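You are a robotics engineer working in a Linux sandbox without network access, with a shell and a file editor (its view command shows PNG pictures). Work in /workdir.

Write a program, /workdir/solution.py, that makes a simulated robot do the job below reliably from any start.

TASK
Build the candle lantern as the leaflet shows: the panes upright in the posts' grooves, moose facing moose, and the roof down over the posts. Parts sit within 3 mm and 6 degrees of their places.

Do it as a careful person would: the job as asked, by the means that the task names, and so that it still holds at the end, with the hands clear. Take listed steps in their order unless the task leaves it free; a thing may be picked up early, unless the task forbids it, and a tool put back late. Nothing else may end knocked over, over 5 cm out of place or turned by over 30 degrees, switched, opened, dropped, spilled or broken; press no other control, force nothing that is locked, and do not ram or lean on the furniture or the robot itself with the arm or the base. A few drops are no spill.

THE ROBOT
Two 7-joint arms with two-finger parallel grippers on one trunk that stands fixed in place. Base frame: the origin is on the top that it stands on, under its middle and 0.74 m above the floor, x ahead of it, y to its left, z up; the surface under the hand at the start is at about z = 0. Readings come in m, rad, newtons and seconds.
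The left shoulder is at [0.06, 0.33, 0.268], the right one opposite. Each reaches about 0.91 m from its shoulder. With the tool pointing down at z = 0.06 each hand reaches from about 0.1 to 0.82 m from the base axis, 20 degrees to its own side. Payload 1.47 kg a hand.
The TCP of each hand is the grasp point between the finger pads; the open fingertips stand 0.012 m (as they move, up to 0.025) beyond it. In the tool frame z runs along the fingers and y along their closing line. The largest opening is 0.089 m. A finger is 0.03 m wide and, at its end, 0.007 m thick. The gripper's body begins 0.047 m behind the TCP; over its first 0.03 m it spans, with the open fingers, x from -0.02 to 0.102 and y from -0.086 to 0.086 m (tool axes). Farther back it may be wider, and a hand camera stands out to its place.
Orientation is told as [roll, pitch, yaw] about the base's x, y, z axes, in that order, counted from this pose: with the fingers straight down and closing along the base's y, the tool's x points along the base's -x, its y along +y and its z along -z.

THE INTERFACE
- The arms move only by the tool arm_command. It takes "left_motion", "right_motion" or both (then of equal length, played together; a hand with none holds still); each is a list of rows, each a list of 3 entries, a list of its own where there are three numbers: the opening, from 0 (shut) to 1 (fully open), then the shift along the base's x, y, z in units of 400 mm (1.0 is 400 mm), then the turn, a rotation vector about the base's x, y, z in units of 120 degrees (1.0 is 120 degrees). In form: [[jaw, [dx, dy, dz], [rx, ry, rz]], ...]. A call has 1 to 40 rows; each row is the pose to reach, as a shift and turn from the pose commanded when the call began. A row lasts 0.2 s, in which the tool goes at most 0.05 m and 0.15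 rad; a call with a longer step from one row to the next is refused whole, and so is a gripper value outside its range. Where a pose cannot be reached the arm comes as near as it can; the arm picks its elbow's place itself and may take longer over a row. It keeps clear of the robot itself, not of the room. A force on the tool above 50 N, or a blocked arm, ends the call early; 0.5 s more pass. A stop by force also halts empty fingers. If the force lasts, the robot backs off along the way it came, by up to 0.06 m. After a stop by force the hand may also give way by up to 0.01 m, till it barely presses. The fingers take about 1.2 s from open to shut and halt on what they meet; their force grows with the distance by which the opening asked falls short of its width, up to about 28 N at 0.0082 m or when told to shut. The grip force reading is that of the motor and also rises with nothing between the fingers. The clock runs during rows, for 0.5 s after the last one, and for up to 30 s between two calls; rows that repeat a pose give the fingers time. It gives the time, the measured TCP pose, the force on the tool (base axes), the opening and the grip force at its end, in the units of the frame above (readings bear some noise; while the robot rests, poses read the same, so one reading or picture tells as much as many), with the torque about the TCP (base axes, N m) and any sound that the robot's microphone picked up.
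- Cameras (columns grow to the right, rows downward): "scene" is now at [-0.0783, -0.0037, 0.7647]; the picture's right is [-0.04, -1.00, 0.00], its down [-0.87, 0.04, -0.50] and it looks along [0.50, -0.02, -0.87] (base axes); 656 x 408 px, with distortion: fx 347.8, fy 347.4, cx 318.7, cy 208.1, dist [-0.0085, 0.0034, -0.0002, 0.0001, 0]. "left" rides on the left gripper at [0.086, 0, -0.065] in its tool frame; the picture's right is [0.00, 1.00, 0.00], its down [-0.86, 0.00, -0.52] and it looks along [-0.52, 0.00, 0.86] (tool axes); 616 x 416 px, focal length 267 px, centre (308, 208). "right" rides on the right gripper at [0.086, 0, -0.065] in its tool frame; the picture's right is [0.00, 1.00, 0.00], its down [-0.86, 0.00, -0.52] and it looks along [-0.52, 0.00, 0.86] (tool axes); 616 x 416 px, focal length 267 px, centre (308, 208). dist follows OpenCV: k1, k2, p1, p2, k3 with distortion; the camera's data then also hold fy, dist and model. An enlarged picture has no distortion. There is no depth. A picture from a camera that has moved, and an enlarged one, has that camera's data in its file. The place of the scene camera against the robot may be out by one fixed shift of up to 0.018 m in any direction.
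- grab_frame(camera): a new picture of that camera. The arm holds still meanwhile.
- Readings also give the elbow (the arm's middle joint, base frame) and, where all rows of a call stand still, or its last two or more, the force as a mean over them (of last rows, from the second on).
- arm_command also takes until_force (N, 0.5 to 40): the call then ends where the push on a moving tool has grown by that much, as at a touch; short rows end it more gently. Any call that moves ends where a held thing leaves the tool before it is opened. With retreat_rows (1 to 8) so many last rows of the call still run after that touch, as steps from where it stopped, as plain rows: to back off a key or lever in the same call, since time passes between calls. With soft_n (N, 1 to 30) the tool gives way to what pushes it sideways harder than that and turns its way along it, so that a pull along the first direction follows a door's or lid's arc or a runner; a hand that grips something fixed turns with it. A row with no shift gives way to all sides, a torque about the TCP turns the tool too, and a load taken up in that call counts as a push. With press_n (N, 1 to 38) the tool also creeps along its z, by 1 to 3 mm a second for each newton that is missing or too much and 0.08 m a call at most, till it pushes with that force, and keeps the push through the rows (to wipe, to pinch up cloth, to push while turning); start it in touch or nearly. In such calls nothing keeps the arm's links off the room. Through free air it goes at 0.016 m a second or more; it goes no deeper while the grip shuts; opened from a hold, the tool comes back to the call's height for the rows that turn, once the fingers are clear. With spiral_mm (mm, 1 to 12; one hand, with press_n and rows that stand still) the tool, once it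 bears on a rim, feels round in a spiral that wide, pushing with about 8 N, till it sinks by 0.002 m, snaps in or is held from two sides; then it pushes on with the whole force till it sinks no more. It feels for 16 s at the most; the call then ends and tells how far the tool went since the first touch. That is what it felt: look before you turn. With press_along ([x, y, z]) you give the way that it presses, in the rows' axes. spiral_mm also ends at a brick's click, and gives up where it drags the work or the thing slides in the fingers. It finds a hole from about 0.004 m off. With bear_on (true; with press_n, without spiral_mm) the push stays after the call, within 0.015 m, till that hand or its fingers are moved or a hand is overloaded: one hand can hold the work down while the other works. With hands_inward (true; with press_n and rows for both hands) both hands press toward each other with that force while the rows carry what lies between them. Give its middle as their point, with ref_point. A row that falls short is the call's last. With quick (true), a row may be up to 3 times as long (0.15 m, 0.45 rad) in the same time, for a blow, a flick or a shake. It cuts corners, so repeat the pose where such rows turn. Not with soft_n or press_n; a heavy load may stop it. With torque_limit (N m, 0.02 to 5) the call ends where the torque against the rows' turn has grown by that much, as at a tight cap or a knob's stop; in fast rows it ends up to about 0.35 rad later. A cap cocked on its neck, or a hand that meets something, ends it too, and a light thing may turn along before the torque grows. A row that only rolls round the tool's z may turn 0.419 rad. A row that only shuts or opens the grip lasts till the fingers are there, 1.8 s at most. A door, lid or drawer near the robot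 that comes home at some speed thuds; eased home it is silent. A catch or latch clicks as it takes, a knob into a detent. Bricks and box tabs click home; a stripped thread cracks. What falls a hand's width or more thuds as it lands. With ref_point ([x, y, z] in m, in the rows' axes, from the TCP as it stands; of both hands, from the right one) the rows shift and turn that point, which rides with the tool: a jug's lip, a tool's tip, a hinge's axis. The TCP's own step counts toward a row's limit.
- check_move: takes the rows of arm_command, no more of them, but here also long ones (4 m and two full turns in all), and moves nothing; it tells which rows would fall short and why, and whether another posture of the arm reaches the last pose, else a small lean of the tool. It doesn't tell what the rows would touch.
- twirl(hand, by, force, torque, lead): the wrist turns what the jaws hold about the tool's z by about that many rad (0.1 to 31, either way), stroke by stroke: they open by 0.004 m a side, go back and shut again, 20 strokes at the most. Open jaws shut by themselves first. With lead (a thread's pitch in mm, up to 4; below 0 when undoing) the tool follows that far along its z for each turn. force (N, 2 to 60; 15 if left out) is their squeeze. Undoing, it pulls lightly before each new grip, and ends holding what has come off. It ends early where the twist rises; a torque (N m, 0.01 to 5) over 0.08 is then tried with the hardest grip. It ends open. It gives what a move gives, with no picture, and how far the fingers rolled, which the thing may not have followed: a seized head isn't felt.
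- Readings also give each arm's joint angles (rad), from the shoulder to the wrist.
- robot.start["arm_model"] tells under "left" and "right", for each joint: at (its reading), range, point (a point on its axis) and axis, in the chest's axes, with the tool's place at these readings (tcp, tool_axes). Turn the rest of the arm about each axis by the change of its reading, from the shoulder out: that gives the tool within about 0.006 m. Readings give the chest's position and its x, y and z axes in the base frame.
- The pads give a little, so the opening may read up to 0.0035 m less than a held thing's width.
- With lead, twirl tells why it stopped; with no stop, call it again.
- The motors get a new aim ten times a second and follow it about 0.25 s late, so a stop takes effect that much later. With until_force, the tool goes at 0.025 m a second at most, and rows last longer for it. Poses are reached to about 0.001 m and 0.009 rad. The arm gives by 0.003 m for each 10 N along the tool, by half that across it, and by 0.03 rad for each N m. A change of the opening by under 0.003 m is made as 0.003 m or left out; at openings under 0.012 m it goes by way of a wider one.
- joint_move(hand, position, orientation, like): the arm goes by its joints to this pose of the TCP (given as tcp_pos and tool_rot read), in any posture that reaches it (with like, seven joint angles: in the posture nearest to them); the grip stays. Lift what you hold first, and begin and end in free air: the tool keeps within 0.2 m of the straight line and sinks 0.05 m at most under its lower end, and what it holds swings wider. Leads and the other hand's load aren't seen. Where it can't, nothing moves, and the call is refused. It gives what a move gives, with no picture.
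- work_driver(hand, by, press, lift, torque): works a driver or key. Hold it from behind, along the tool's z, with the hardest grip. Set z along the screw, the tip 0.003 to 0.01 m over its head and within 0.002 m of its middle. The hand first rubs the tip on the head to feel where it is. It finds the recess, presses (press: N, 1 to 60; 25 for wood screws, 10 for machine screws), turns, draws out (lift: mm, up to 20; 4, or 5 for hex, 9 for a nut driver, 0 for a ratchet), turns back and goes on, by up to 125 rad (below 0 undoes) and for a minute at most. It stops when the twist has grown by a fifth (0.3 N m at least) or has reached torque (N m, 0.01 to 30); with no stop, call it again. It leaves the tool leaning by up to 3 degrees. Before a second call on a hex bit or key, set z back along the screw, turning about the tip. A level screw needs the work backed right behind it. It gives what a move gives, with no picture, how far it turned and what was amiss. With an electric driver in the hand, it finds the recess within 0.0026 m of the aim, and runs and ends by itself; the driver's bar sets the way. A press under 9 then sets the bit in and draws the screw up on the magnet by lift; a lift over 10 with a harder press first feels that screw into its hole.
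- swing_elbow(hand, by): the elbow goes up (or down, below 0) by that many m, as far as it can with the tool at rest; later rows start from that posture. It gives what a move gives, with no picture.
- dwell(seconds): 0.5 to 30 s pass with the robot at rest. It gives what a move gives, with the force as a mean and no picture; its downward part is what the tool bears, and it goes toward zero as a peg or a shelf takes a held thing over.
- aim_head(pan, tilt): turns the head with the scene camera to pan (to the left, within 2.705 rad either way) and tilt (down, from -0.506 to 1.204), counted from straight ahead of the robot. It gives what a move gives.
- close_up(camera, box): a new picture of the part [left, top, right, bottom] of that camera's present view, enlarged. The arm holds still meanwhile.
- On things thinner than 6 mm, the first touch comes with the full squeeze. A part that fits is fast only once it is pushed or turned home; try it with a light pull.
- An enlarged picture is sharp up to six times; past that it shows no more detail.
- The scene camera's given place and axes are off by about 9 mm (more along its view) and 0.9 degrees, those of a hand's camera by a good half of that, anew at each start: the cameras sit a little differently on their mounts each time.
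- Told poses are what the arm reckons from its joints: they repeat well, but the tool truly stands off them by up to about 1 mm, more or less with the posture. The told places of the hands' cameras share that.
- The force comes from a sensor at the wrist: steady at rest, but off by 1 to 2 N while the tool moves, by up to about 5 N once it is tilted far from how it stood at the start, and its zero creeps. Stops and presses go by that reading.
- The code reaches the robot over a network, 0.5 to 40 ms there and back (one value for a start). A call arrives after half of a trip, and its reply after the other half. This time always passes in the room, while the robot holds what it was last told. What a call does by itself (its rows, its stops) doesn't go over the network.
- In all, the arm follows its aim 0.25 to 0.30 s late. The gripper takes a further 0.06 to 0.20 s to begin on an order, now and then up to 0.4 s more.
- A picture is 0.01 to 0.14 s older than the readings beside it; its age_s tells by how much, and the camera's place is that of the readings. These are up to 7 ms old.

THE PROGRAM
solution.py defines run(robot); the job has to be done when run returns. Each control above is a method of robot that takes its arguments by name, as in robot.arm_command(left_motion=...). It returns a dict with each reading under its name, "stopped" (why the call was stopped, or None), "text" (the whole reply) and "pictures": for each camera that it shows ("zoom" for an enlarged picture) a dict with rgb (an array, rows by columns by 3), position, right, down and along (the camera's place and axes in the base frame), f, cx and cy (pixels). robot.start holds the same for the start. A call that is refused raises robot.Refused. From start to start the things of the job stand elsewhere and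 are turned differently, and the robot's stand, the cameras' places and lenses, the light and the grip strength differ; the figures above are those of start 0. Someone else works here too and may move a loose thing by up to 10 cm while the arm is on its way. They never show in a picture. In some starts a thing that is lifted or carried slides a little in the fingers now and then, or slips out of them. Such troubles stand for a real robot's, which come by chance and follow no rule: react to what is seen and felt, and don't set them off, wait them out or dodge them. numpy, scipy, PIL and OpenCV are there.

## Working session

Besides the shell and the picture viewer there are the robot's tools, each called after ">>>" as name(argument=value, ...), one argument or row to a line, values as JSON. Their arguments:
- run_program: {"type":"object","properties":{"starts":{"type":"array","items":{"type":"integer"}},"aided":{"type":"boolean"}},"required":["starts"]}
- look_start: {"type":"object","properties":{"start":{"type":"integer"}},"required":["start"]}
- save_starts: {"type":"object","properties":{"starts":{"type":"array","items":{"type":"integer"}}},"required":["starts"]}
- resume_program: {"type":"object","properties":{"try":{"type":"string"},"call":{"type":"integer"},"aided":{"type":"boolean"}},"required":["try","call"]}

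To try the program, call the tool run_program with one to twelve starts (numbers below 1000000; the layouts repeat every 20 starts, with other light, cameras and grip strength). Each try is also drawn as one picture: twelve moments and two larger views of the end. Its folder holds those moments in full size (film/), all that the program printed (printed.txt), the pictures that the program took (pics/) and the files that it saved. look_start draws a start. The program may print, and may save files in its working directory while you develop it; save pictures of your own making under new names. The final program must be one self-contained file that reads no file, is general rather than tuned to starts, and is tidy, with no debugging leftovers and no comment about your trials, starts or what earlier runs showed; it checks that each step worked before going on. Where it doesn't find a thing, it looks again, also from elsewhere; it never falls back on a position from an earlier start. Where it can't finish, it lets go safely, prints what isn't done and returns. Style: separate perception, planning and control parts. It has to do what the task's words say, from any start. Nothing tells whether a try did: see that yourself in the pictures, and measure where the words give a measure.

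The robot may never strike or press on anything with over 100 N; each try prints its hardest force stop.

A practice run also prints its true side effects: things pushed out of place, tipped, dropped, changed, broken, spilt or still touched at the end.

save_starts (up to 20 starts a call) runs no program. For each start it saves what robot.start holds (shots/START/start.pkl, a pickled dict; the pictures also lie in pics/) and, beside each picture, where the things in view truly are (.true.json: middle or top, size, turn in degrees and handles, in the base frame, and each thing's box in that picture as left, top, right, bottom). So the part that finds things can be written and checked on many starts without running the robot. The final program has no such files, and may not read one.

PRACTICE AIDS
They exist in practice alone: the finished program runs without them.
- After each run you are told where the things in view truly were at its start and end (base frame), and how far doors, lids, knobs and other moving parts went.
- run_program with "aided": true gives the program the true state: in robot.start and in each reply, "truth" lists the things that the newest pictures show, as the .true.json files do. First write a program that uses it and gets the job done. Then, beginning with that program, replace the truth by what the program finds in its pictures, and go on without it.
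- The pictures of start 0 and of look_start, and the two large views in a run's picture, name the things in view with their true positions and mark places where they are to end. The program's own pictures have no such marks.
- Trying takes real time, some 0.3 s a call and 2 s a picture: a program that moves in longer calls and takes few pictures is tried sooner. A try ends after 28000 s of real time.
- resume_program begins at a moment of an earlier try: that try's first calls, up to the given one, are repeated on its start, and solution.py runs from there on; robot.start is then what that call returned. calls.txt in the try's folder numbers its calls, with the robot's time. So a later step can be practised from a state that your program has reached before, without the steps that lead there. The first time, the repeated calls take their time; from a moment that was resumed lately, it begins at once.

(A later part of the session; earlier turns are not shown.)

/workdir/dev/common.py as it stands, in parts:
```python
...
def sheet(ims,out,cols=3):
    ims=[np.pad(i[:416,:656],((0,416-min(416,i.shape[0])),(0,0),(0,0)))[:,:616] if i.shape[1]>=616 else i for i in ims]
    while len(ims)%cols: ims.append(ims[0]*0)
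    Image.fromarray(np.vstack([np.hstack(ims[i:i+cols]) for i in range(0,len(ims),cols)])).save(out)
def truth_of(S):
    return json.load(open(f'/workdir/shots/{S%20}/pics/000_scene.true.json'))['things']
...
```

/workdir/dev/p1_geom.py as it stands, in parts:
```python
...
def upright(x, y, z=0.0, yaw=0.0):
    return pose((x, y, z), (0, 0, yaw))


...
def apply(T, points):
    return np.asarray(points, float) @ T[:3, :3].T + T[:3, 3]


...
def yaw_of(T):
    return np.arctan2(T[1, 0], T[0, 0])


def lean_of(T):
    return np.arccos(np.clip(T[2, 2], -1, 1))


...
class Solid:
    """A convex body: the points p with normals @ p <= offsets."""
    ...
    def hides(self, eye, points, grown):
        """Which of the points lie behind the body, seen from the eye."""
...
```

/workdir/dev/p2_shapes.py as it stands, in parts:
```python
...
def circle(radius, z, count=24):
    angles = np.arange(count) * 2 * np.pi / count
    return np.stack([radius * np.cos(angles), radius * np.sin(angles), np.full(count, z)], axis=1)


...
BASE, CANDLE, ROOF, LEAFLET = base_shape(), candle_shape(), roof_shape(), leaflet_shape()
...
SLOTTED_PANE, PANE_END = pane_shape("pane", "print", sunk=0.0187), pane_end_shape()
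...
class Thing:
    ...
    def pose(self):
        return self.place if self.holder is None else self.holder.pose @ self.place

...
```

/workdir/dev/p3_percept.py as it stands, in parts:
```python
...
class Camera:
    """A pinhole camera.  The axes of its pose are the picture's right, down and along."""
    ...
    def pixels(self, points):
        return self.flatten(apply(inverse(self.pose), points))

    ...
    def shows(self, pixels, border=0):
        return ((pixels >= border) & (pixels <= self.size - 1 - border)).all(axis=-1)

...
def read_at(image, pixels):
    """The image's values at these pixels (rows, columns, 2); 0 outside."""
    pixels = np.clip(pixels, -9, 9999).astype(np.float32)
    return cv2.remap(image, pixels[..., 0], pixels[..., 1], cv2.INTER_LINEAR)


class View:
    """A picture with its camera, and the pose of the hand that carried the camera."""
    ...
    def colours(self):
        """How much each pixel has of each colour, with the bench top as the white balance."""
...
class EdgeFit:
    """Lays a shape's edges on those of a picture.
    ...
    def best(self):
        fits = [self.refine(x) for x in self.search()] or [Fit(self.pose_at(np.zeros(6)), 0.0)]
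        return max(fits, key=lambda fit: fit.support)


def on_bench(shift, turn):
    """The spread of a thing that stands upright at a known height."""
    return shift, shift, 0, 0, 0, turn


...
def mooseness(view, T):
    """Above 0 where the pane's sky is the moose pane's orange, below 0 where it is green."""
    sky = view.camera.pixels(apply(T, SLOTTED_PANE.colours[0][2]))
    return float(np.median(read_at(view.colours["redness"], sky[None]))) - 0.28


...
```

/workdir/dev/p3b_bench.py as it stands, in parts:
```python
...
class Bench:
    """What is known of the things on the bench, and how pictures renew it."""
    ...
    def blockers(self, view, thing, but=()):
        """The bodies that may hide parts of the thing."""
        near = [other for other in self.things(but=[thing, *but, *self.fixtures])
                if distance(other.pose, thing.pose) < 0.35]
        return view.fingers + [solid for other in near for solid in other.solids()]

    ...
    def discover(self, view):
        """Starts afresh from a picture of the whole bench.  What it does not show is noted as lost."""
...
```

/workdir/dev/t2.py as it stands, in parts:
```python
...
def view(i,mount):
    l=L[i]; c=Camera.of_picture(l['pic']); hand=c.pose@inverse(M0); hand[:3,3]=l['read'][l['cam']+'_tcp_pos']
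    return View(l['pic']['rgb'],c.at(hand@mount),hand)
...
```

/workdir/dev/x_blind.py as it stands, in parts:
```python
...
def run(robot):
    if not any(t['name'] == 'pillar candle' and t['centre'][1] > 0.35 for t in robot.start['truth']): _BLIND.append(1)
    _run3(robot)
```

View /workdir/m1.png

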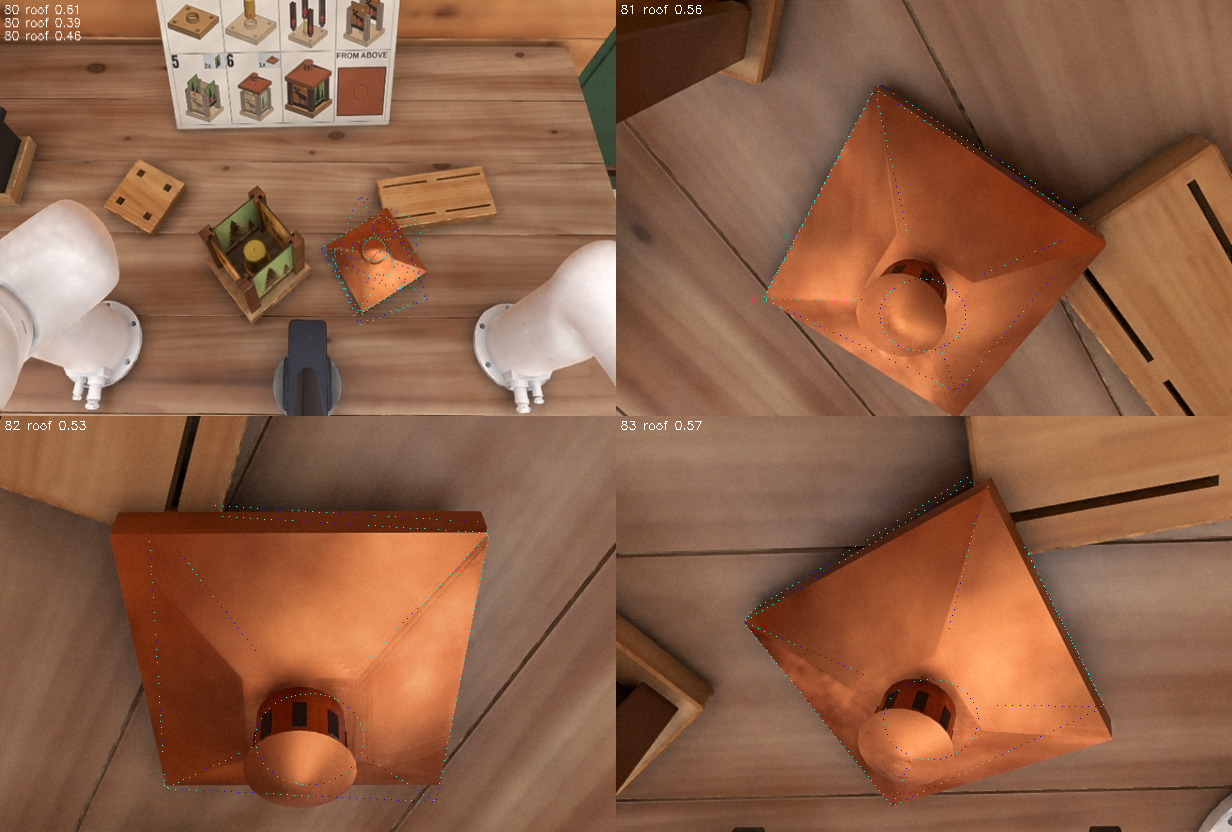

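```bash
cd /workdir; cat dev/t23.py | head -30; echo; grep -h "fit v.* roof" runs/029_*/log.txt runs/02[5-8]_*/log.txt runs/03[12]_*/log.txt 2>/dev/null | awk '{print $6, $7}' | awk '{ if (substr($2,2)+0>250) print $1}' | sort | uniq -c | tr '\n' ' '; cat dev/x_inject.py
```

```text
exec(open('dev/common.py').read())
from multiprocessing import Pool
TR={2:dict(base=(173,182,53),candle=(432,108,0),roof=(195,-164,145),post=(408,247,-75),pane=(362,-191,-80),leaf=(543,3)),
7:dict(base=(179,84,-49),candle=(375,-77,0),roof=(55,-145,-116),post=(301,296,-118),pane=(304,-230,-82),leaf=(483,52)),
17:dict(base=(214,150,-36),candle=(292,-72,0),roof=(98,-186,-120),post=(423,39,-120),pane=(389,-309,-121),leaf=(573,-82))}
def views(s):
    out=[]
    for f in sorted(glob.glob(f'runs/031_start{s}/pics/*_zoom.json')):
        d=json.load(open(f)); d['rgb']=np.array(Image.open(f[:-4]+'png').convert('RGB')); c=Camera.of_picture(d)
        if abs(c.eye[2]-0.345)<0.008 and c.f<330 and all(np.linalg.norm(c.eye-v.camera.eye)>0.02 for v in out):
            out.append(View(d['rgb'],c,c.pose@inverse(CAMERA_MOUNT),0.089))
    return out
def one(s):
    t=TR[s]; b=Bench(); txt=''
    pr,ar=Thing(POST_RACK,np.eye(4)),Thing(PANE_RACK,np.eye(4)); b.parts=[Thing(PLAIN_POST,h,pr) for h in POST_HOLES]+[Thing(SLOTTED_PANE,h,ar) for h in PANE_SLOTS]
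    b.leaflet=Thing(LEAFLET,upright(t['leaf'][0]/1e3,t['leaf'][1]/1e3))
    for v in views(s):
        txt+='%d eye %s'%(s,(v.camera.eye[:2]*1e3).round())
        for k,th in (('base',Thing(BASE,np.eye(4))),('post',pr),('pane',ar),('candle',Thing(CANDLE,np.eye(4))),('roof',Thing(ROOF,np.eye(4)))):
            T=upright(t[k][0]/1e3,t[k][1]/1e3,0,np.radians(t[k][2])); sh=b.whole(th)
            vis=v.camera.shows(v.camera.pixels(apply(T,sh.skeleton))).mean()
            fit=b.pick_out(v,sh,BENCH_LOW-.05,BENCH_HIGH+.05)
            res='-' if fit is None else '%s%.2f'%('OK' if distance(fit.pose,T)<.012 else 'XX',fit.support)
            if vis>.7 and not res.startswith('OK'):
                sc=likely_places(v,sh,T[:2,3]-.008,T[:2,3]+.008,np.array([yaw_of(T)]),1)[0][0]
                res+='(c%.2f e%.2f)'%(sc,EdgeFit(v,sh,T,on_bench(.008,.12 if sh.period else 0),v.fingers).best().support)
            if vis>.7 or res!='-': txt+=' | %s %s'%(k,res)
        txt+='\n'
    return txt
if __name__=='__main__':

      1 s0.45       1 s0.47       1 s0.48       2 s0.50       4 s0.52       3 s0.53       3 s0.54       2 s0.55       2 s0.56       1 s0.57       4 s0.58       2 s0.63       2 s0.66       2 s0.67       1 s0.68       2 s0.69       4 s0.70       2 s0.71       6 s0.72       3 s0.73       8 s0.74       4 s0.75       4 s0.76       8 s0.77       5 s0.78       6 s0.79       7 s0.80       6 s0.81       6 s0.82       6 s0.83       7 s0.84       5 s0.85       6 s0.86       3 s0.87       5 s0.88       1 s0.89       4 s0.90       1 s0.92 
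# ---- injected drops (dev only)
_fetch = Job.fetch; _COUNT = [0]; _DROPS = []
def _truth_near(job, part, tag):
    r = job.robot.r.grab_frame(camera='scene')
    ts = [t for t in r.get('truth', []) if part.shape.name.split()[-1] == t['name'].split()[-1]]
    if ts:
        t = min(ts, key=lambda t: np.linalg.norm(part.middle - t['centre']))
        _log('TRUTH', tag, t['name'], np.array(t['centre']) * 1e3, 'tilt', t['tilt'], 'yaw', t['yaw'], '| err', (part.middle - t['centre']) * 1e3, 'lean %.0f' % np.degrees(lean_of(part.pose)))
def _fetch2(job, parts):
    if not _DROPS:
        st = job.robot.start
        rng = np.random.default_rng(int(abs(st['pictures']['scene']['position'][0]) * 1e7) + int(st['pictures']['scene']['rgb'].sum()) % 9999 + _SEED)
        _DROPS.append(rng); _DROPS.append(_WHICH(rng))
    arm = _fetch(job, parts); rng = _DROPS[0]
    n = len(job.bench.standing_in(job.bench.base))
    if arm and n in _DROPS[1]:
        _DROPS[1].remove(n); part = arm.load; a = rng.uniform(0, 7)
        hang = arm.aim[2, 3] - part.pose[2, 3]
        arm.go(shifted(at_height(arm.aim, hang + rng.uniform(.12, .18)), rng.uniform(.003, .007) * np.array([np.cos(a), np.sin(a), 0])))
        arm.load = None; job.bench.lose(part); arm.set_opening(0.06)
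        raise Setback('INJECTED drop of ' + part.shape.name)
    return arm
Job.fetch = _fetch2
_search = Job.search
def _search2(job, part):
    _search(job, part)
    if not part.lost: _truth_near(job, part, 'search')
    print('  search:', part.shape.name, 'lost' if part.lost else 'fallen' if part.fallen else 'standing', (part.middle * 1e3).round(), 'lean %.0f' % np.degrees(lean_of(part.pose)))
Job.search = _search2
_pbs = Job.pick_by_side
def _pbs2(job, arm, plan):
    _truth_near(job, plan.part, 'side'); return _pbs(arm, plan)
Job.pick_by_side = _pbs2
_hunt = Bench.hunt
def _hunt2(b, views, part):
    s, T = _hunt(b, views, part); _log('hunt', len(views), 's%.2f' % s, apply(T, part.shape.middle) * 1e3, 'lean %.0f' % np.degrees(lean_of(T)))
    _pickle.dump(dict(views=[dict(rgb=v.rgb.astype(np.uint8), cam=(v.camera.pose, v.camera.f, v.camera.centre, v.camera.size), hand=v.hand, opening=v.opening) for v in views], known=[(t.shape.name, t.pose) for t in b.things()], name=part.shape.name, pose=T, score=s), open('hunt%03d.pkl' % _CALLS[0], 'wb'))
    return s, T
Bench.hunt = _hunt2
```

```bash
cd /workdir; cat dev/common.py; cat > dev/t24.py <<'E'
exec(open('dev/common.py').read())
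import pickle,time
from multiprocessing import Pool
def load(f):
    d=pickle.load(open(f,'rb')); v=View(d['rgb'],Camera(*d['cam']),d['hand'],d['opening'])
    return d,v,[Solid(*b) for b in d['blockers']]
def propped(view, guess, blockers):
    flat = upright(*guess[:2, 3], 0, yaw_of(guess))
    fits=[EdgeFit(view, ROOF, flat, on_bench(0.012, 0.08), blockers).best()]
    for h in np.arange(8)*np.pi/4:
        T = flat @ pose((0,0,0.012), 0.18*np.array([np.cos(h),np.sin(h),0]))
        fits.append(EdgeFit(view, ROOF, T, (0.012,0.012,0.008,0.09,0.09,0.1), blockers, T@pose((0,0,0.02))).best())
    return fits
def wide(view, guess, blockers):
    flat = upright(*guess[:2, 3], 0.012, yaw_of(guess))
    return EdgeFit(view, ROOF, flat, (0.015,0.015,0.012,0.25,0.25,0.12), blockers, flat@pose((0,0,0.02))).best()
def desc(f): return 's%.2f %s lean %.0f up %s low %.0f'%(f.support,(f.pose[:3,3]*1e3).round(1),np.degrees(lean_of(f.pose)),f.pose[:2,2].round(2),apply(f.pose,ROOF.skeleton)[:,2].min()*1e3)
def one(f):
    d,v,b=load(f)
    if d['name']!='roof' or d['hand'] is None or d['spread'][0]!=0.012: return ''
    t=time.time(); fs=propped(v,d['guess'],b); t1=time.time(); w=wide(v,d['guess'],b); t2=time.time()
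    return '%s flat %.2f | %s (%.1fs) | wide %s (%.1fs)\n'%(f[5:],fs[0].support,desc(max(fs[1:],key=lambda f:f.support)),t1-t,desc(w),t2-t1)
if __name__=='__main__':
    fs=sorted(glob.glob('runs/032_start7/v*_1.pkl'))+sorted(glob.glob('runs/032_start17/v*_1.pkl'))+sorted(glob.glob('runs/026_*/v*_1.pkl'))
    print(''.join(Pool(8).map(one,fs)))
E
nproc; python3 dev/t24.py
```

```text
import glob,pickle,json,re,time,sys
for _f in ('p1_geom','p2_shapes','p3_percept','p3a_hunt','p3b_bench','p4_plan','p5_control'): exec(open(f'/workdir/dev/{_f}.py').read())
from PIL import Image
np.set_printoptions(suppress=True,precision=3,linewidth=200)
def overlay(view,items,blockers=(),text=''):
    im=view.rgb.astype(np.uint8).copy()
    for shape,T in items:
        P,N=visible_edges(view.camera,shape,T,blockers,2000)
        if not len(P): continue
        uv=view.camera.pixels(apply(T,P)); off,found=view.nearest_edges(uv,N,1.5)
        for (u,v),f in zip(np.rint(uv).astype(int),found): im[v:v+1,u:u+1]=(0,255,255) if f else (0,0,255)
    cv2.putText(im,text,(4,14),0,.45,(255,255,255),1)
    return im
def sheet(ims,out,cols=3):
    ims=[np.pad(i[:416,:656],((0,416-min(416,i.shape[0])),(0,0),(0,0)))[:,:616] if i.shape[1]>=616 else i for i in ims]
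    while len(ims)%cols: ims.append(ims[0]*0)
    Image.fromarray(np.vstack([np.hstack(ims[i:i+cols]) for i in range(0,len(ims),cols)])).save(out)
def truth_of(S):
    return json.load(open(f'/workdir/shots/{S%20}/pics/000_scene.true.json'))['things']
def load(f):
    D=pickle.load(open(f,'rb')); v=View(D['rgb'],Camera(*D['cam']),D['hand'],D['opening']); return D,v
SH={s.name:s for s in (BASE,CANDLE,ROOF,LEAFLET,PLAIN_POST,MOOSE,PINE,POST_RACK,PANE_RACK,MAST,NEIGHBOUR)}
def vw(d): return View(d['rgb'],Camera(*d['cam']),d.get('hand'),d.get('opening',0))
def wire(view,items,text=''):
    im=view.rgb.astype(np.uint8).copy()
    for shape,T,col in items:
        for a,b in view.camera.pixels(apply(T,shape.outline(apply(inverse(T),view.camera.eye)))): cv2.line(im,tuple(np.rint(a).astype(int)),tuple(np.rint(b).astype(int)),col,1)
        cv2.circle(im,tuple(np.rint(view.camera.pixels(T[:3,3])).astype(int)),4,col,-1)
    cv2.putText(im,text,(4,14),0,.45,(255,255,255),1); return im
2
032_start7/v077_1.pkl flat 0.88 | s0.88 [  54.3 -145.9    0.8] lean 0 up [0.01 0.  ] low 0 (16.5s) | wide s0.86 [  54.3 -145.9    0.9] lean 0 up [0.01 0.  ] low 0 (2.2s)
032_start7/v081_1.pkl flat 0.56 | s0.97 [ 190.3 -116.6   13.6] lean 12 up [-0.09  0.18] low 1 (14.7s) | wide s0.97 [ 190.3 -116.6   13.6] lean 12 up [-0.09  0.19] low 0 (2.4s)
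032_start7/v082_1.pkl flat 0.53 | s0.82 [ 190.2 -117.1   13.4] lean 12 up [-0.1   0.18] low 1 (16.5s) | wide s0.81 [ 190.2 -117.1   13.4] lean 12 up [-0.1   0.18] low 1 (1.7s)
032_start7/v083_1.pkl flat 0.57 | s0.94 [ 190.4 -116.9   12.6] lean 11 up [-0.09  0.17] low 0 (9.2s) | wide s0.90 [ 190.5 -116.9   12.7] lean 11 up [-0.09  0.18] low 0 (1.1s)
032_start7/v086_1.pkl flat 0.55 | s0.94 [ 191.2 -115.4   13.5] lean 12 up [-0.09  0.18] low 1 (5.1s) | wide s0.93 [ 191.2 -115.3   13.5] lean 12 up [-0.09  0.18] low 1 (0.7s)
032_start7/v087_1.pkl flat 0.52 | s0.83 [ 191. -116.   13.] lean 12 up [-0.1   0.18] low 1 (5.6s) | wide s0.82 [ 191.  -116.    12.9] lean 12 up [-0.1   0.18] low 0 (0.5s)
032_start7/v088_1.pkl flat 0.58 | s0.93 [ 190.9 -115.8   12.7] lean 11 up [-0.09  0.17] low 0 (3.4s) | wide s0.89 [ 190.9 -115.8   12.7] lean 11 up [-0.09  0.17] low 0 (0.5s)
032_start7/v091_1.pkl flat 0.58 | s0.96 [ 191.1 -114.6   13.3] lean 12 up [-0.09  0.18] low 1 (3.3s) | wide s0.95 [ 191.1 -114.6   13.4] lean 12 up [-0.09  0.18] low 1 (0.5s)
032_start7/v092_1.pkl flat 0.50 | s0.86 [ 190.5 -114.8   13.2] lean 11 up [-0.09  0.17] low 1 (3.9s) | wide s0.84 [ 190.5 -114.8   13.2] lean 11 up [-0.09  0.17] low 1 (0.5s)
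032_start7/v093_1.pkl flat 0.52 | s0.87 [ 190.2 -114.8   12.4] lean 11 up [-0.09  0.17] low 0 (14.2s) | wide s0.83 [ 190.2 -114.8   12.4] lean 11 up [-0.09  0.17] low 0 (2.2s)
032_start7/v096_1.pkl flat 0.53 | s0.96 [ 191.4 -114.7   13.3] lean 12 up [-0.09  0.18] low 0 (14.1s) | wide s0.96 [ 191.4 -114.7   13.2] lean 12 up [-0.09  0.18] low 0 (2.2s)
032_start7/v097_1.pkl flat 0.58 | s0.94 [ 191.2 -115.2   12.6] lean 11 up [-0.09  0.17] low 0 (16.2s) | wide s0.93 [ 191.2 -115.2   12.6] lean 11 up [-0.09  0.17] low 0 (2.1s)
032_start7/v098_1.pkl flat 0.47 | s0.85 [ 190.7 -115.3   13.1] lean 11 up [-0.09  0.18] low 0 (10.6s) | wide s0.84 [ 190.7 -115.3   13.2] lean 12 up [-0.09  0.18] low 0 (1.5s)
032_start7/v099_1.pkl flat 0.58 | s0.88 [ 190.4 -114.5   12.6] lean 11 up [-0.09  0.17] low 0 (5.7s) | wide s0.87 [ 190.5 -114.5   12.6] lean 11 up [-0.09  0.17] low 0 (0.7s)
032_start7/v103_1.pkl flat 0.54 | s0.92 [ 191.1 -114.5   13.1] lean 12 up [-0.09  0.18] low 0 (4.8s) | wide s0.90 [ 191.1 -114.5   13.1] lean 12 up [-0.09  0.18] low 0 (0.9s)
032_start7/v104_1.pkl flat 0.53 | s0.96 [ 191.1 -114.8   12.7] lean 11 up [-0.09  0.17] low 0 (3.8s) | wide s0.96 [ 191.1 -114.8   12.6] lean 11 up [-0.09  0.17] low 0 (0.5s)
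032_start7/v117_1.pkl flat 0.52 | s0.95 [ 191.3 -114.6   13.1] lean 12 up [-0.09  0.18] low 0 (3.3s) | wide s0.92 [ 191.3 -114.6   13.2] lean 12 up [-0.09  0.18] low 0 (0.5s)
032_start7/v118_1.pkl flat 0.54 | s0.95 [ 190.7 -114.9   12.5] lean 11 up [-0.09  0.17] low 0 (3.4s) | wide s0.95 [ 190.7 -114.8   12.5] lean 11 up [-0.09  0.17] low 0 (0.5s)
032_start7/v131_1.pkl flat 0.54 | s0.92 [ 191.1 -114.7   13.2] lean 12 up [-0.09  0.18] low 0 (14.3s) | wide s0.88 [ 191.1 -114.7   13.2] lean 12 up [-0.09  0.18] low 0 (2.3s)
032_start7/v132_1.pkl flat 0.56 | s0.96 [ 191.1 -114.9   12.4] lean 11 up [-0.09  0.17] low 0 (15.6s) | wide s0.96 [ 191.1 -114.9   12.4] lean 11 up [-0.09  0.17] low 0 (2.3s)
032_start7/v133_1.pkl flat 0.55 | s0.83 [ 191.2 -115.    13.1] lean 12 up [-0.1   0.17] low 1 (16.7s) | wide s0.81 [ 191.2 -115.    13.2] lean 12 up [-0.1   0.17] low 1 (2.0s)
032_start7/v134_1.pkl flat 0.52 | s0.96 [ 191.4 -114.8   13. ] lean 12 up [-0.09  0.18] low 0 (9.0s) | wide s0.96 [ 191.4 -114.8   13. ] lean 12 up [-0.09  0.18] low 0 (1.4s)
032_start17/v064_1.pkl flat 0.83 | s0.84 [  96.4 -185.5    0.3] lean 1 up [0.02 0.  ] low -2 (14.9s) | wide s0.82 [  96.9 -185.4    0.6] lean 1 up [0.01 0.  ] low -0 (2.0s)
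026_start1/v078_1.pkl flat 0.74 | s0.89 [ 128.1 -125.9    1.4] lean 1 up [0.01 0.02] low -0 (15.3s) | wide s0.89 [ 128.2 -125.7    1.6] lean 0 up [0. 0.] low 1 (2.0s)
026_start1/v082_1.pkl flat 0.83 | s0.93 [ 135.9 -127.1    1.2] lean 1 up [0.   0.01] low 0 (15.5s) | wide s0.92 [ 135.9 -127.1    1.2] lean 1 up [0.   0.01] low 0 (2.1s)
026_start1/v083_1.pkl flat 0.74 | s0.89 [ 135.7 -126.8    1.4] lean 1 up [0.   0.01] low 0 (16.1s) | wide s0.88 [ 135.8 -126.6    1.6] lean 0 up [0. 0.] low 1 (1.9s)
026_start2/v087_1.pkl flat 0.86 | s0.88 [ 194.8 -163.6    1. ] lean 0 up [0. 0.] low 1 (15.8s) | wide s0.87 [ 194.8 -163.6    1.1] lean 0 up [0. 0.] low 1 (1.7s)
026_start2/v091_1.pkl flat 0.92 | s0.95 [ 201.6 -168.4    0.5] lean 1 up [0.01 0.  ] low -0 (14.1s) | wide s0.95 [ 201.6 -168.4    0.5] lean 1 up [0.01 0.  ] low -0 (1.9s)
026_start2/v092_1.pkl flat 0.89 | s0.81 [ 201.8 -168.6    0.9] lean 0 up [ 0. -0.] low 1 (16.8s) | wide s0.81 [ 201.8 -168.6    0.9] lean 0 up [ 0. -0.] low 1 (1.9s)
026_start3/v077_1.pkl flat 0.75 | s0.80 [ 209.  -292.     1.9] lean 0 up [-0. -0.] low 2 (16.1s) | wide s0.78 [ 208.9 -292.     1.8] lean 0 up [-0. -0.] low 2 (2.0s)
026_start3/v081_1.pkl flat 0.73 | s0.87 [ 200.6 -304.3    1. ] lean 1 up [ 0.01 -0.  ] low 0 (15.6s) | wide s0.85 [ 200.7 -304.3    1.1] lean 0 up [ 0.01 -0.  ] low 0 (2.3s)
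026_start3/v082_1.pkl flat 0.74 | s0.83 [ 200.7 -305.1    1. ] lean 0 up [ 0.01 -0.  ] low 0 (16.0s) | wide s0.82 [ 200.9 -305.1    1.1] lean 0 up [ 0. -0.] low 1 (1.3s)
026_start3/v086_1.pkl flat 0.71 | s0.87 [ 201.5 -305.2    1.1] lean 1 up [ 0.01 -0.  ] low 0 (9.3s) | wide s0.84 [ 201.5 -305.2    1.1] lean 0 up [ 0.01 -0.  ] low 0 (1.1s)
026_start5/v085_1.pkl flat 0.88 | s0.92 [221.1  -8.3   1. ] lean 0 up [0. 0.] low 1 (14.1s) | wide s0.91 [221.1  -8.3   1. ] lean 0 up [0.   0.01] low 0 (1.9s)
026_start5/v089_1.pkl flat 0.86 | s0.92 [222.6 -19.2   1. ] lean 0 up [0.01 0.  ] low 0 (14.4s) | wide s0.91 [222.6 -19.2   1. ] lean 0 up [0.01 0.  ] low 0 (2.0s)
026_start5/v090_1.pkl flat 0.85 | s0.88 [222.2 -19.3   0.8] lean 0 up [0. 0.] low 1 (17.5s) | wide s0.88 [222.2 -19.3   0.8] lean 0 up [0. 0.] low 1 (2.0s)
026_start6/v091_1.pkl flat 0.88 | s0.92 [ 113.8 -182.6    0.5] lean 1 up [0.   0.01] low -0 (15.2s) | wide s0.91 [ 113.8 -182.5    0.5] lean 0 up [0.   0.01] low -0 (2.1s)
026_start6/v095_1.pkl flat 0.86 | s0.95 [ 158.2 -151.2    1.1] lean 0 up [0.01 0.  ] low 0 (15.1s) | wide s0.95 [ 158.1 -151.2    1.1] lean 0 up [0.01 0.01] low 0 (1.6s)
026_start6/v096_1.pkl flat 0.90 | s0.93 [ 158.2 -151.3    0.9] lean 0 up [0.01 0.01] low 0 (9.3s) | wide s0.92 [ 158.1 -151.3    0.9] lean 1 up [0.01 0.01] low 0 (1.1s)
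026_start6/v100_1.pkl flat 0.90 | s0.96 [ 162.8 -164.1    0.1] lean 1 up [0.   0.01] low -1 (6.3s) | wide s0.95 [ 162.8 -164.1    0.1] lean 1 up [0.   0.01] low -1 (0.7s)
026_start6/v101_1.pkl flat 0.77 | s0.87 [ 163.1 -163.4    1.1] lean 0 up [0. 0.] low 1 (6.3s) | wide s0.86 [ 163.1 -163.4    1. ] lean 0 up [0. 0.] low 1 (0.8s)
```

```bash
cd /workdir; cat > dev/t25.py <<'E'
exec(open('dev/common.py').read())
from multiprocessing import Pool
def one(run):
    S=int(run.split('start')[1]); out=''
    try: tr=[t for t in truth_of(S) if 'pane' in t['name'] and 'block' not in t['name']]
    except Exception as e: return ''
    for f in sorted(glob.glob(run+'/v*_1.pkl')):
        D=pickle.load(open(f,'rb'))
        if D['name']!='pane' or D['hand'] is None: continue
        D,v=load(f); T=D['pose']
        t=min(tr,key=lambda t:np.linalg.norm(np.array(t['centre'])[:2]-T[:2,3])); d=np.linalg.norm(np.array(t['centre'])[:2]-T[:2,3])
        if d<.012: out+=' %s%+.2f'%(t['name'][0].upper(),mooseness(v,T))
    return run[5:]+out+'\n' if out else ''
if __name__=='__main__':
    print(''.join(Pool(2).map(one,sorted(glob.glob('runs/02[3-8]_*')+glob.glob('runs/03[12]_*')))))
E
python3 -c "
import json;print([(t['name']) for t in json.load(open('/workdir/shots/2/pics/000_scene.true.json'))['things']])"; python3 dev/t25.py
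```

```text
['lantern base', 'pillar candle', 'grooved post', 'grooved post', 'grooved post', 'grooved post', 'moose pane', 'pine pane', 'moose pane', 'pine pane', 'copper roof', 'post block', 'lantern leaflet', 'pane block', 'end plate', 'filter pad']
023_start20 M+0.45 M-0.02 P-0.11
023_start23 M+0.16 M+0.28 P-0.06 P-0.31
023_start24 M+0.25 M+0.18 P-0.22
023_start26 M+0.37 M+0.19 P-0.24 P-0.04
023_start28 M+0.05 M+0.31 P-0.14 P-0.22
023_start29 M+0.34 M+0.18
024_start2 M+0.20 M+0.39 M+0.00 M+0.07
024_start3 M+0.17 M+0.26 P-0.08 P+0.01 P+0.09 P-0.04 P+0.02 P+0.02 P+0.06 P+0.01 P+0.04
024_start4 M+0.35 M+0.21 P-0.36 P+0.06 P-0.06 P-0.03 P+0.01 P+0.01 P-0.03 P-0.08 P+0.02 P-0.10 P+0.01 P-0.00
025_start0 M+0.36 M+0.01 M-0.04 M+0.13 P-0.31 P-0.11
025_start4 M+0.37 M+0.19 P-0.36 P+0.07 P+0.05 P+0.05 P+0.05 P-0.02
026_start1 M+0.41 M+0.16 P-0.25 P+0.09 P-0.34 P-0.08
026_start2 M+0.21 M+0.39 M-0.02 M+0.11 P-0.07 P+0.00
026_start3 M+0.16 M+0.24 M+0.11 M+0.09 P-0.33 P-0.06
026_start5 M+0.42 M+0.15 M+0.11 M-0.06 P-0.27 P+0.00 P-0.06 P-0.01
026_start6 M+0.21 M+0.14 M+0.17 M-0.10 M+0.17 M-0.11 M+0.17 M-0.11 P-0.19 P+0.02
026_start7 M+0.45 M+0.16 P-0.11 P-0.06 P-0.00 P-0.03 P-0.04 P+0.05 P-0.04 P+0.01 P-0.05 P+0.01 P-0.05 P+0.01 P-0.05 P+0.04 P-0.06 P+0.01
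026_start8 M+0.06 M+0.06 P-0.29 P-0.18 P-0.19 P+0.07 P+0.08 P+0.07 P+0.08 P+0.07 P+0.08 P+0.07 P+0.08 P+0.07 P+0.06 P+0.06 P+0.07
026_start9 M+0.19 M+0.18 P-0.29 P-0.07 P+0.07 P+0.06 P+0.07
027_start0 M+0.39 M+0.15 P-0.31 P+0.11 P+0.04 P-0.00
027_start21 M+0.36 M+0.08 P-0.29 P+0.06 P+0.06 P-0.02 P+0.03 P-0.02 P+0.02 P-0.00 P+0.04 P+0.00 P+0.02 P-0.01
027_start22 M+0.25 M+0.10 M-0.07 M+0.39 M+0.42 M+0.22 P-0.07 P-0.01
027_start23 M+0.16 M+0.17 M+0.29 M+0.11 P-0.35 P-0.35 P-0.33 P-0.26 P-0.08
027_start4 M+0.35 M+0.15 P-0.36 P+0.06 P+0.05 P+0.09 P+0.05 P+0.06 P+0.05 P+0.08 P+0.05 P+0.07 P+0.05 P+0.07 P+0.06 P+0.07 P+0.06
027_start7 M+0.44 M+0.06 M+0.17 M+0.05 M+0.28 M+0.01 M+0.26 M+0.31 P-0.05 P-0.10
027_start8 M+0.12 M+0.07 P-0.32 P-0.17 P-0.27 P-0.12
027_start9 M+0.20 M-0.04 M+0.18 M+0.19 P-0.07 P-0.18
032_start2 P-0.08 M+0.20 P+0.02 P-0.05 M+0.15
032_start333303 M+0.17 M+0.40 P-0.35 P-0.08
032_start7 M+0.44 M+0.20 M-0.08 M+0.13 P+0.02 P-0.08
```

```bash
cd /workdir; cat > dev/t26.py <<'E'
exec(open('dev/common.py').read())
ims=[]
for run,ks in (('032_start2',(0,1,2,3)),('026_start8',(0,1)),('023_start28',(0,)),('023_start26',(3,)),('032_start333303',(3,))):
    S=int(run.split('start')[1]); tr=[t for t in truth_of(S) if 'pane' in t['name'] and 'block' not in t['name']]; k=0
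    for f in sorted(glob.glob('runs/'+run+'/v*_1.pkl')):
        D=pickle.load(open(f,'rb'))
        if D['name']!='pane' or D['hand'] is None: continue
        D,v=load(f); T=D['pose']
        t=min(tr,key=lambda t:np.linalg.norm(np.array(t['centre'])[:2]-T[:2,3])); d=np.linalg.norm(np.array(t['centre'])[:2]-T[:2,3])
        if d>=.012: continue
        if k in ks:
            im=v.rgb.astype(np.uint8).copy()
            for p in v.camera.pixels(apply(T, SLOTTED_PANE.colours[0][2])): cv2.circle(im,tuple(np.rint(p).astype(int)),4,(0,0,255),1)
            cv2.putText(im,'%s %s %+.2f'%(run,t['name'],mooseness(v,T)),(4,20),0,.7,(255,255,255),2); ims.append(im)
        k+=1
sheet(ims,'m1.png')
E
python3 dev/t26.py
```

```text
(no output)
```

View /workdir/m1.png

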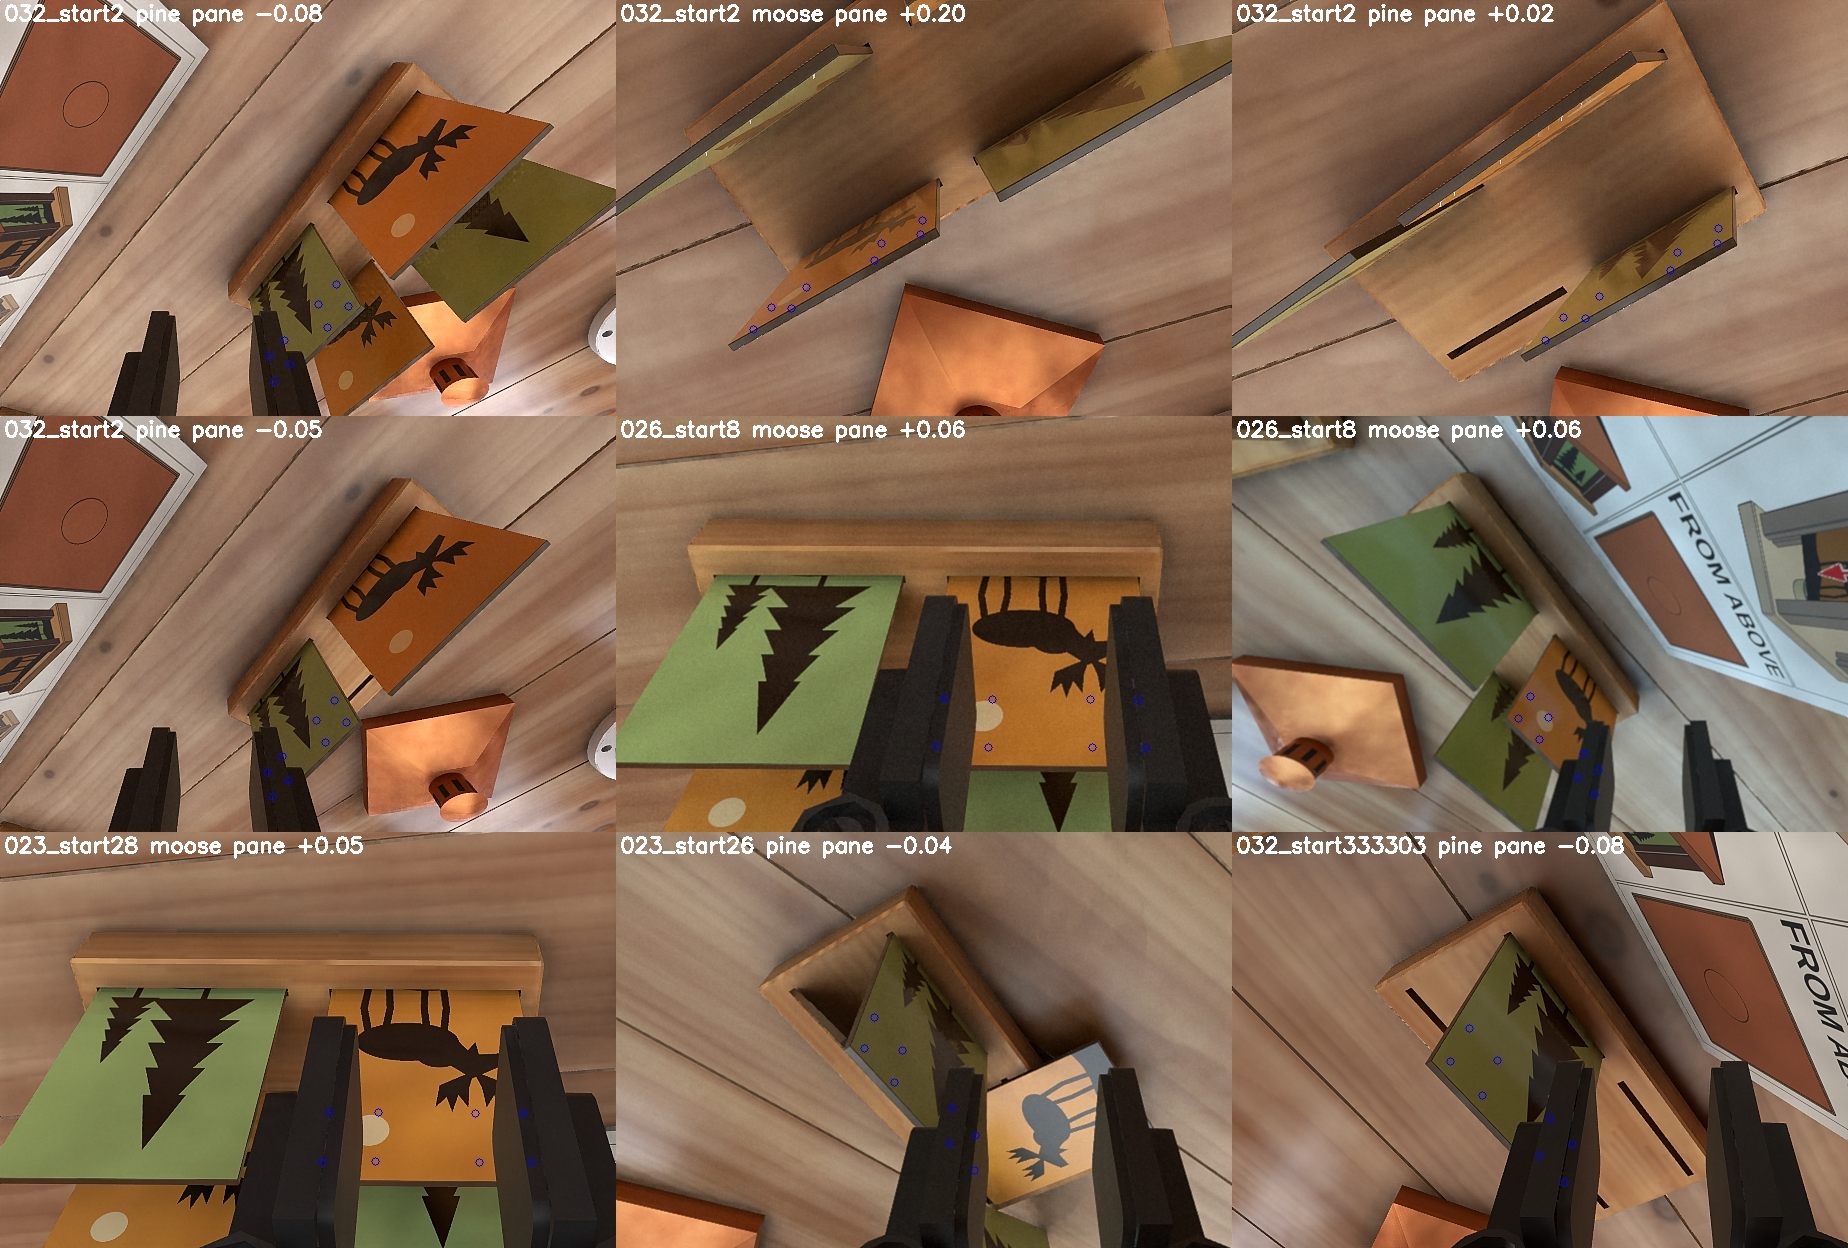

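```bash
cd /workdir; cat > dev/t25.py <<'E'
exec(open('dev/common.py').read())
from multiprocessing import Pool
def moose2(view,T,blockers):
    sky = apply(T, SLOTTED_PANE.colours[0][2])
    for solid in blockers:
        sky = sky[~solid.hides(view.camera.eye, sky, 0.001)]
    px=view.camera.pixels(sky); px=px[view.camera.shows(px)]
    if not len(px): return np.nan,0
    return float(np.median(read_at(view.colours["redness"], px[None]))),len(px)
def one(run):
    S=int(run.split('start')[1]); out=[]
    try: tr=[t for t in truth_of(S) if 'pane' in t['name'] and 'block' not in t['name']]
    except Exception as e: return []
    seen=set()
    for f in sorted(glob.glob(run+'/v*_1.pkl')):
        D=pickle.load(open(f,'rb'))
        if D['name']!='pane' or D['hand'] is None: continue
        D,v=load(f); T=D['pose']; B=[Solid(*b) for b in D['blockers']]
        k=int(np.argmin([np.linalg.norm(np.array(t['centre'])[:2]-T[:2,3]) for t in tr])); t=tr[k]; d=np.linalg.norm(np.array(t['centre'])[:2]-T[:2,3])
        if d<.012 and k not in seen:
            seen.add(k); m,n=moose2(v,T,B); out.append((t['name'][0],round(m,2),n,round(mooseness(v,T)+.28,2),f[5:]))
    return out
if __name__=='__main__':
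    R=sum(Pool(2).map(one,sorted(glob.glob('runs/02[0-8]_*')+glob.glob('runs/03[12]_*'))),[])
    M=sorted([r for r in R if r[0]=='m'],key=lambda r:r[1]); P=sorted([r for r in R if r[0]=='p'],key=lambda r:-r[1])
    print(len(M),len(P)); [print(r) for r in M[:6]+P[:8]]; print(np.median([r[1] for r in M]),np.median([r[1] for r in P]))
    for S in range(20):
        try: st=pickle.load(open(f'shots/{S}/start.pkl','rb'))
        except Exception: continue
    for run in sorted(glob.glob('runs/02[67]_*')+glob.glob('runs/031_*')+['runs/032_start333303']):
        f=run+'/v000_1.pkl'
        D,v=load(f); b=Bench(); b.discover(v)
        if b.prints: print(run[5:],sorted(round(x+.28,2) for x in b.prints.values()), sorted(round(moose2(v,p.pose,b.blockers(v,p))[0],2) for p in b.prints))
E
python3 dev/t25.py
```

```text
88 83
('m', 0.4, 4, 0.2, '021_start80/v043_1.pkl')
('m', 0.43, 4, 0.42, '021_start89/v043_1.pkl')
('m', 0.44, 4, 0.38, '021_start85/v043_1.pkl')
('m', 0.44, 4, 0.26, '023_start20/v021_1.pkl')
('m', 0.44, 5, 0.44, '023_start23/v021_1.pkl')
('m', 0.44, 6, 0.44, '026_start3/v048_1.pkl')
('p', 0.4, 4, 0.29, '024_start3/v078_1.pkl')
('p', 0.3, 8, 0.3, '032_start2/v051_1.pkl')
('p', 0.28, 8, 0.28, '026_start2/v081_1.pkl')
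('p', 0.27, 8, 0.27, '027_start22/v106_1.pkl')
('p', 0.26, 8, 0.26, '021_start82/v056_1.pkl')
('p', 0.26, 4, 0.26, '025_start4/v080_1.pkl')
('p', 0.25, 4, 0.31, '021_start84/v053_1.pkl')
('p', 0.25, 4, 0.25, '024_start4/v073_1.pkl')
0.615 0.15
026_start1 [-0.06, 0.06, 0.39, 0.4] [-0.06, 0.06, 0.39, 0.4]
026_start2 [-0.08, 0.0, 0.42, 0.46] [-0.08, 0.0, 0.42, 0.46]
026_start3 [-0.1, -0.01, 0.4, 0.4] [-0.1, -0.01, 0.4, 0.4]
026_start5 [-0.1, -0.08, 0.38, 0.39] [-0.1, -0.08, 0.38, 0.39]
026_start6 [-0.1, -0.07, 0.4, 0.43] [-0.1, -0.07, 0.4, 0.43]
026_start7 [-0.07, -0.06, 0.4, 0.42] [-0.07, -0.06, 0.4, 0.42]
026_start8 [-0.08, -0.08, 0.4, 0.43] [-0.08, -0.08, 0.4, 0.43]
026_start9 [-0.1, -0.03, 0.39, 0.4] [-0.1, -0.03, 0.39, 0.4]
027_start0 [-0.07, -0.04, 0.4, 0.4] [-0.07, -0.04, 0.4, 0.4]
027_start21 [-0.04, 0.08, 0.39, 0.4] [-0.04, 0.08, 0.39, 0.4]
027_start22 [-0.08, -0.07, 0.41, 0.44] [-0.08, -0.07, 0.41, 0.44]
027_start23 [-0.09, -0.08, 0.4, 0.41] [-0.09, -0.08, 0.4, 0.41]
027_start4 [-0.09, -0.05, 0.4, 0.42] [-0.09, -0.05, 0.4, 0.42]
027_start7 [-0.08, -0.07, 0.39, 0.41] [-0.08, -0.07, 0.39, 0.41]
027_start8 [-0.08, -0.08, 0.4, 0.43] [-0.08, -0.08, 0.4, 0.43]
027_start9 [-0.1, -0.03, 0.39, 0.4] [-0.1, -0.03, 0.39, 0.4]
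031_start10 [-0.11, -0.1, 0.4, 0.42] [-0.11, -0.1, 0.4, 0.42]
031_start17 [-0.1, -0.03, 0.38, 0.4] [-0.1, -0.03, 0.38, 0.4]
031_start2 [-0.06, 0.0, 0.41, 0.45] [-0.06, 0.0, 0.41, 0.45]
031_start7 [-0.08, -0.05, 0.39, 0.42] [-0.08, -0.05, 0.39, 0.42]
032_start333303 [-0.1, -0.06, 0.38, 0.41] [-0.1, -0.06, 0.38, 0.41]
```

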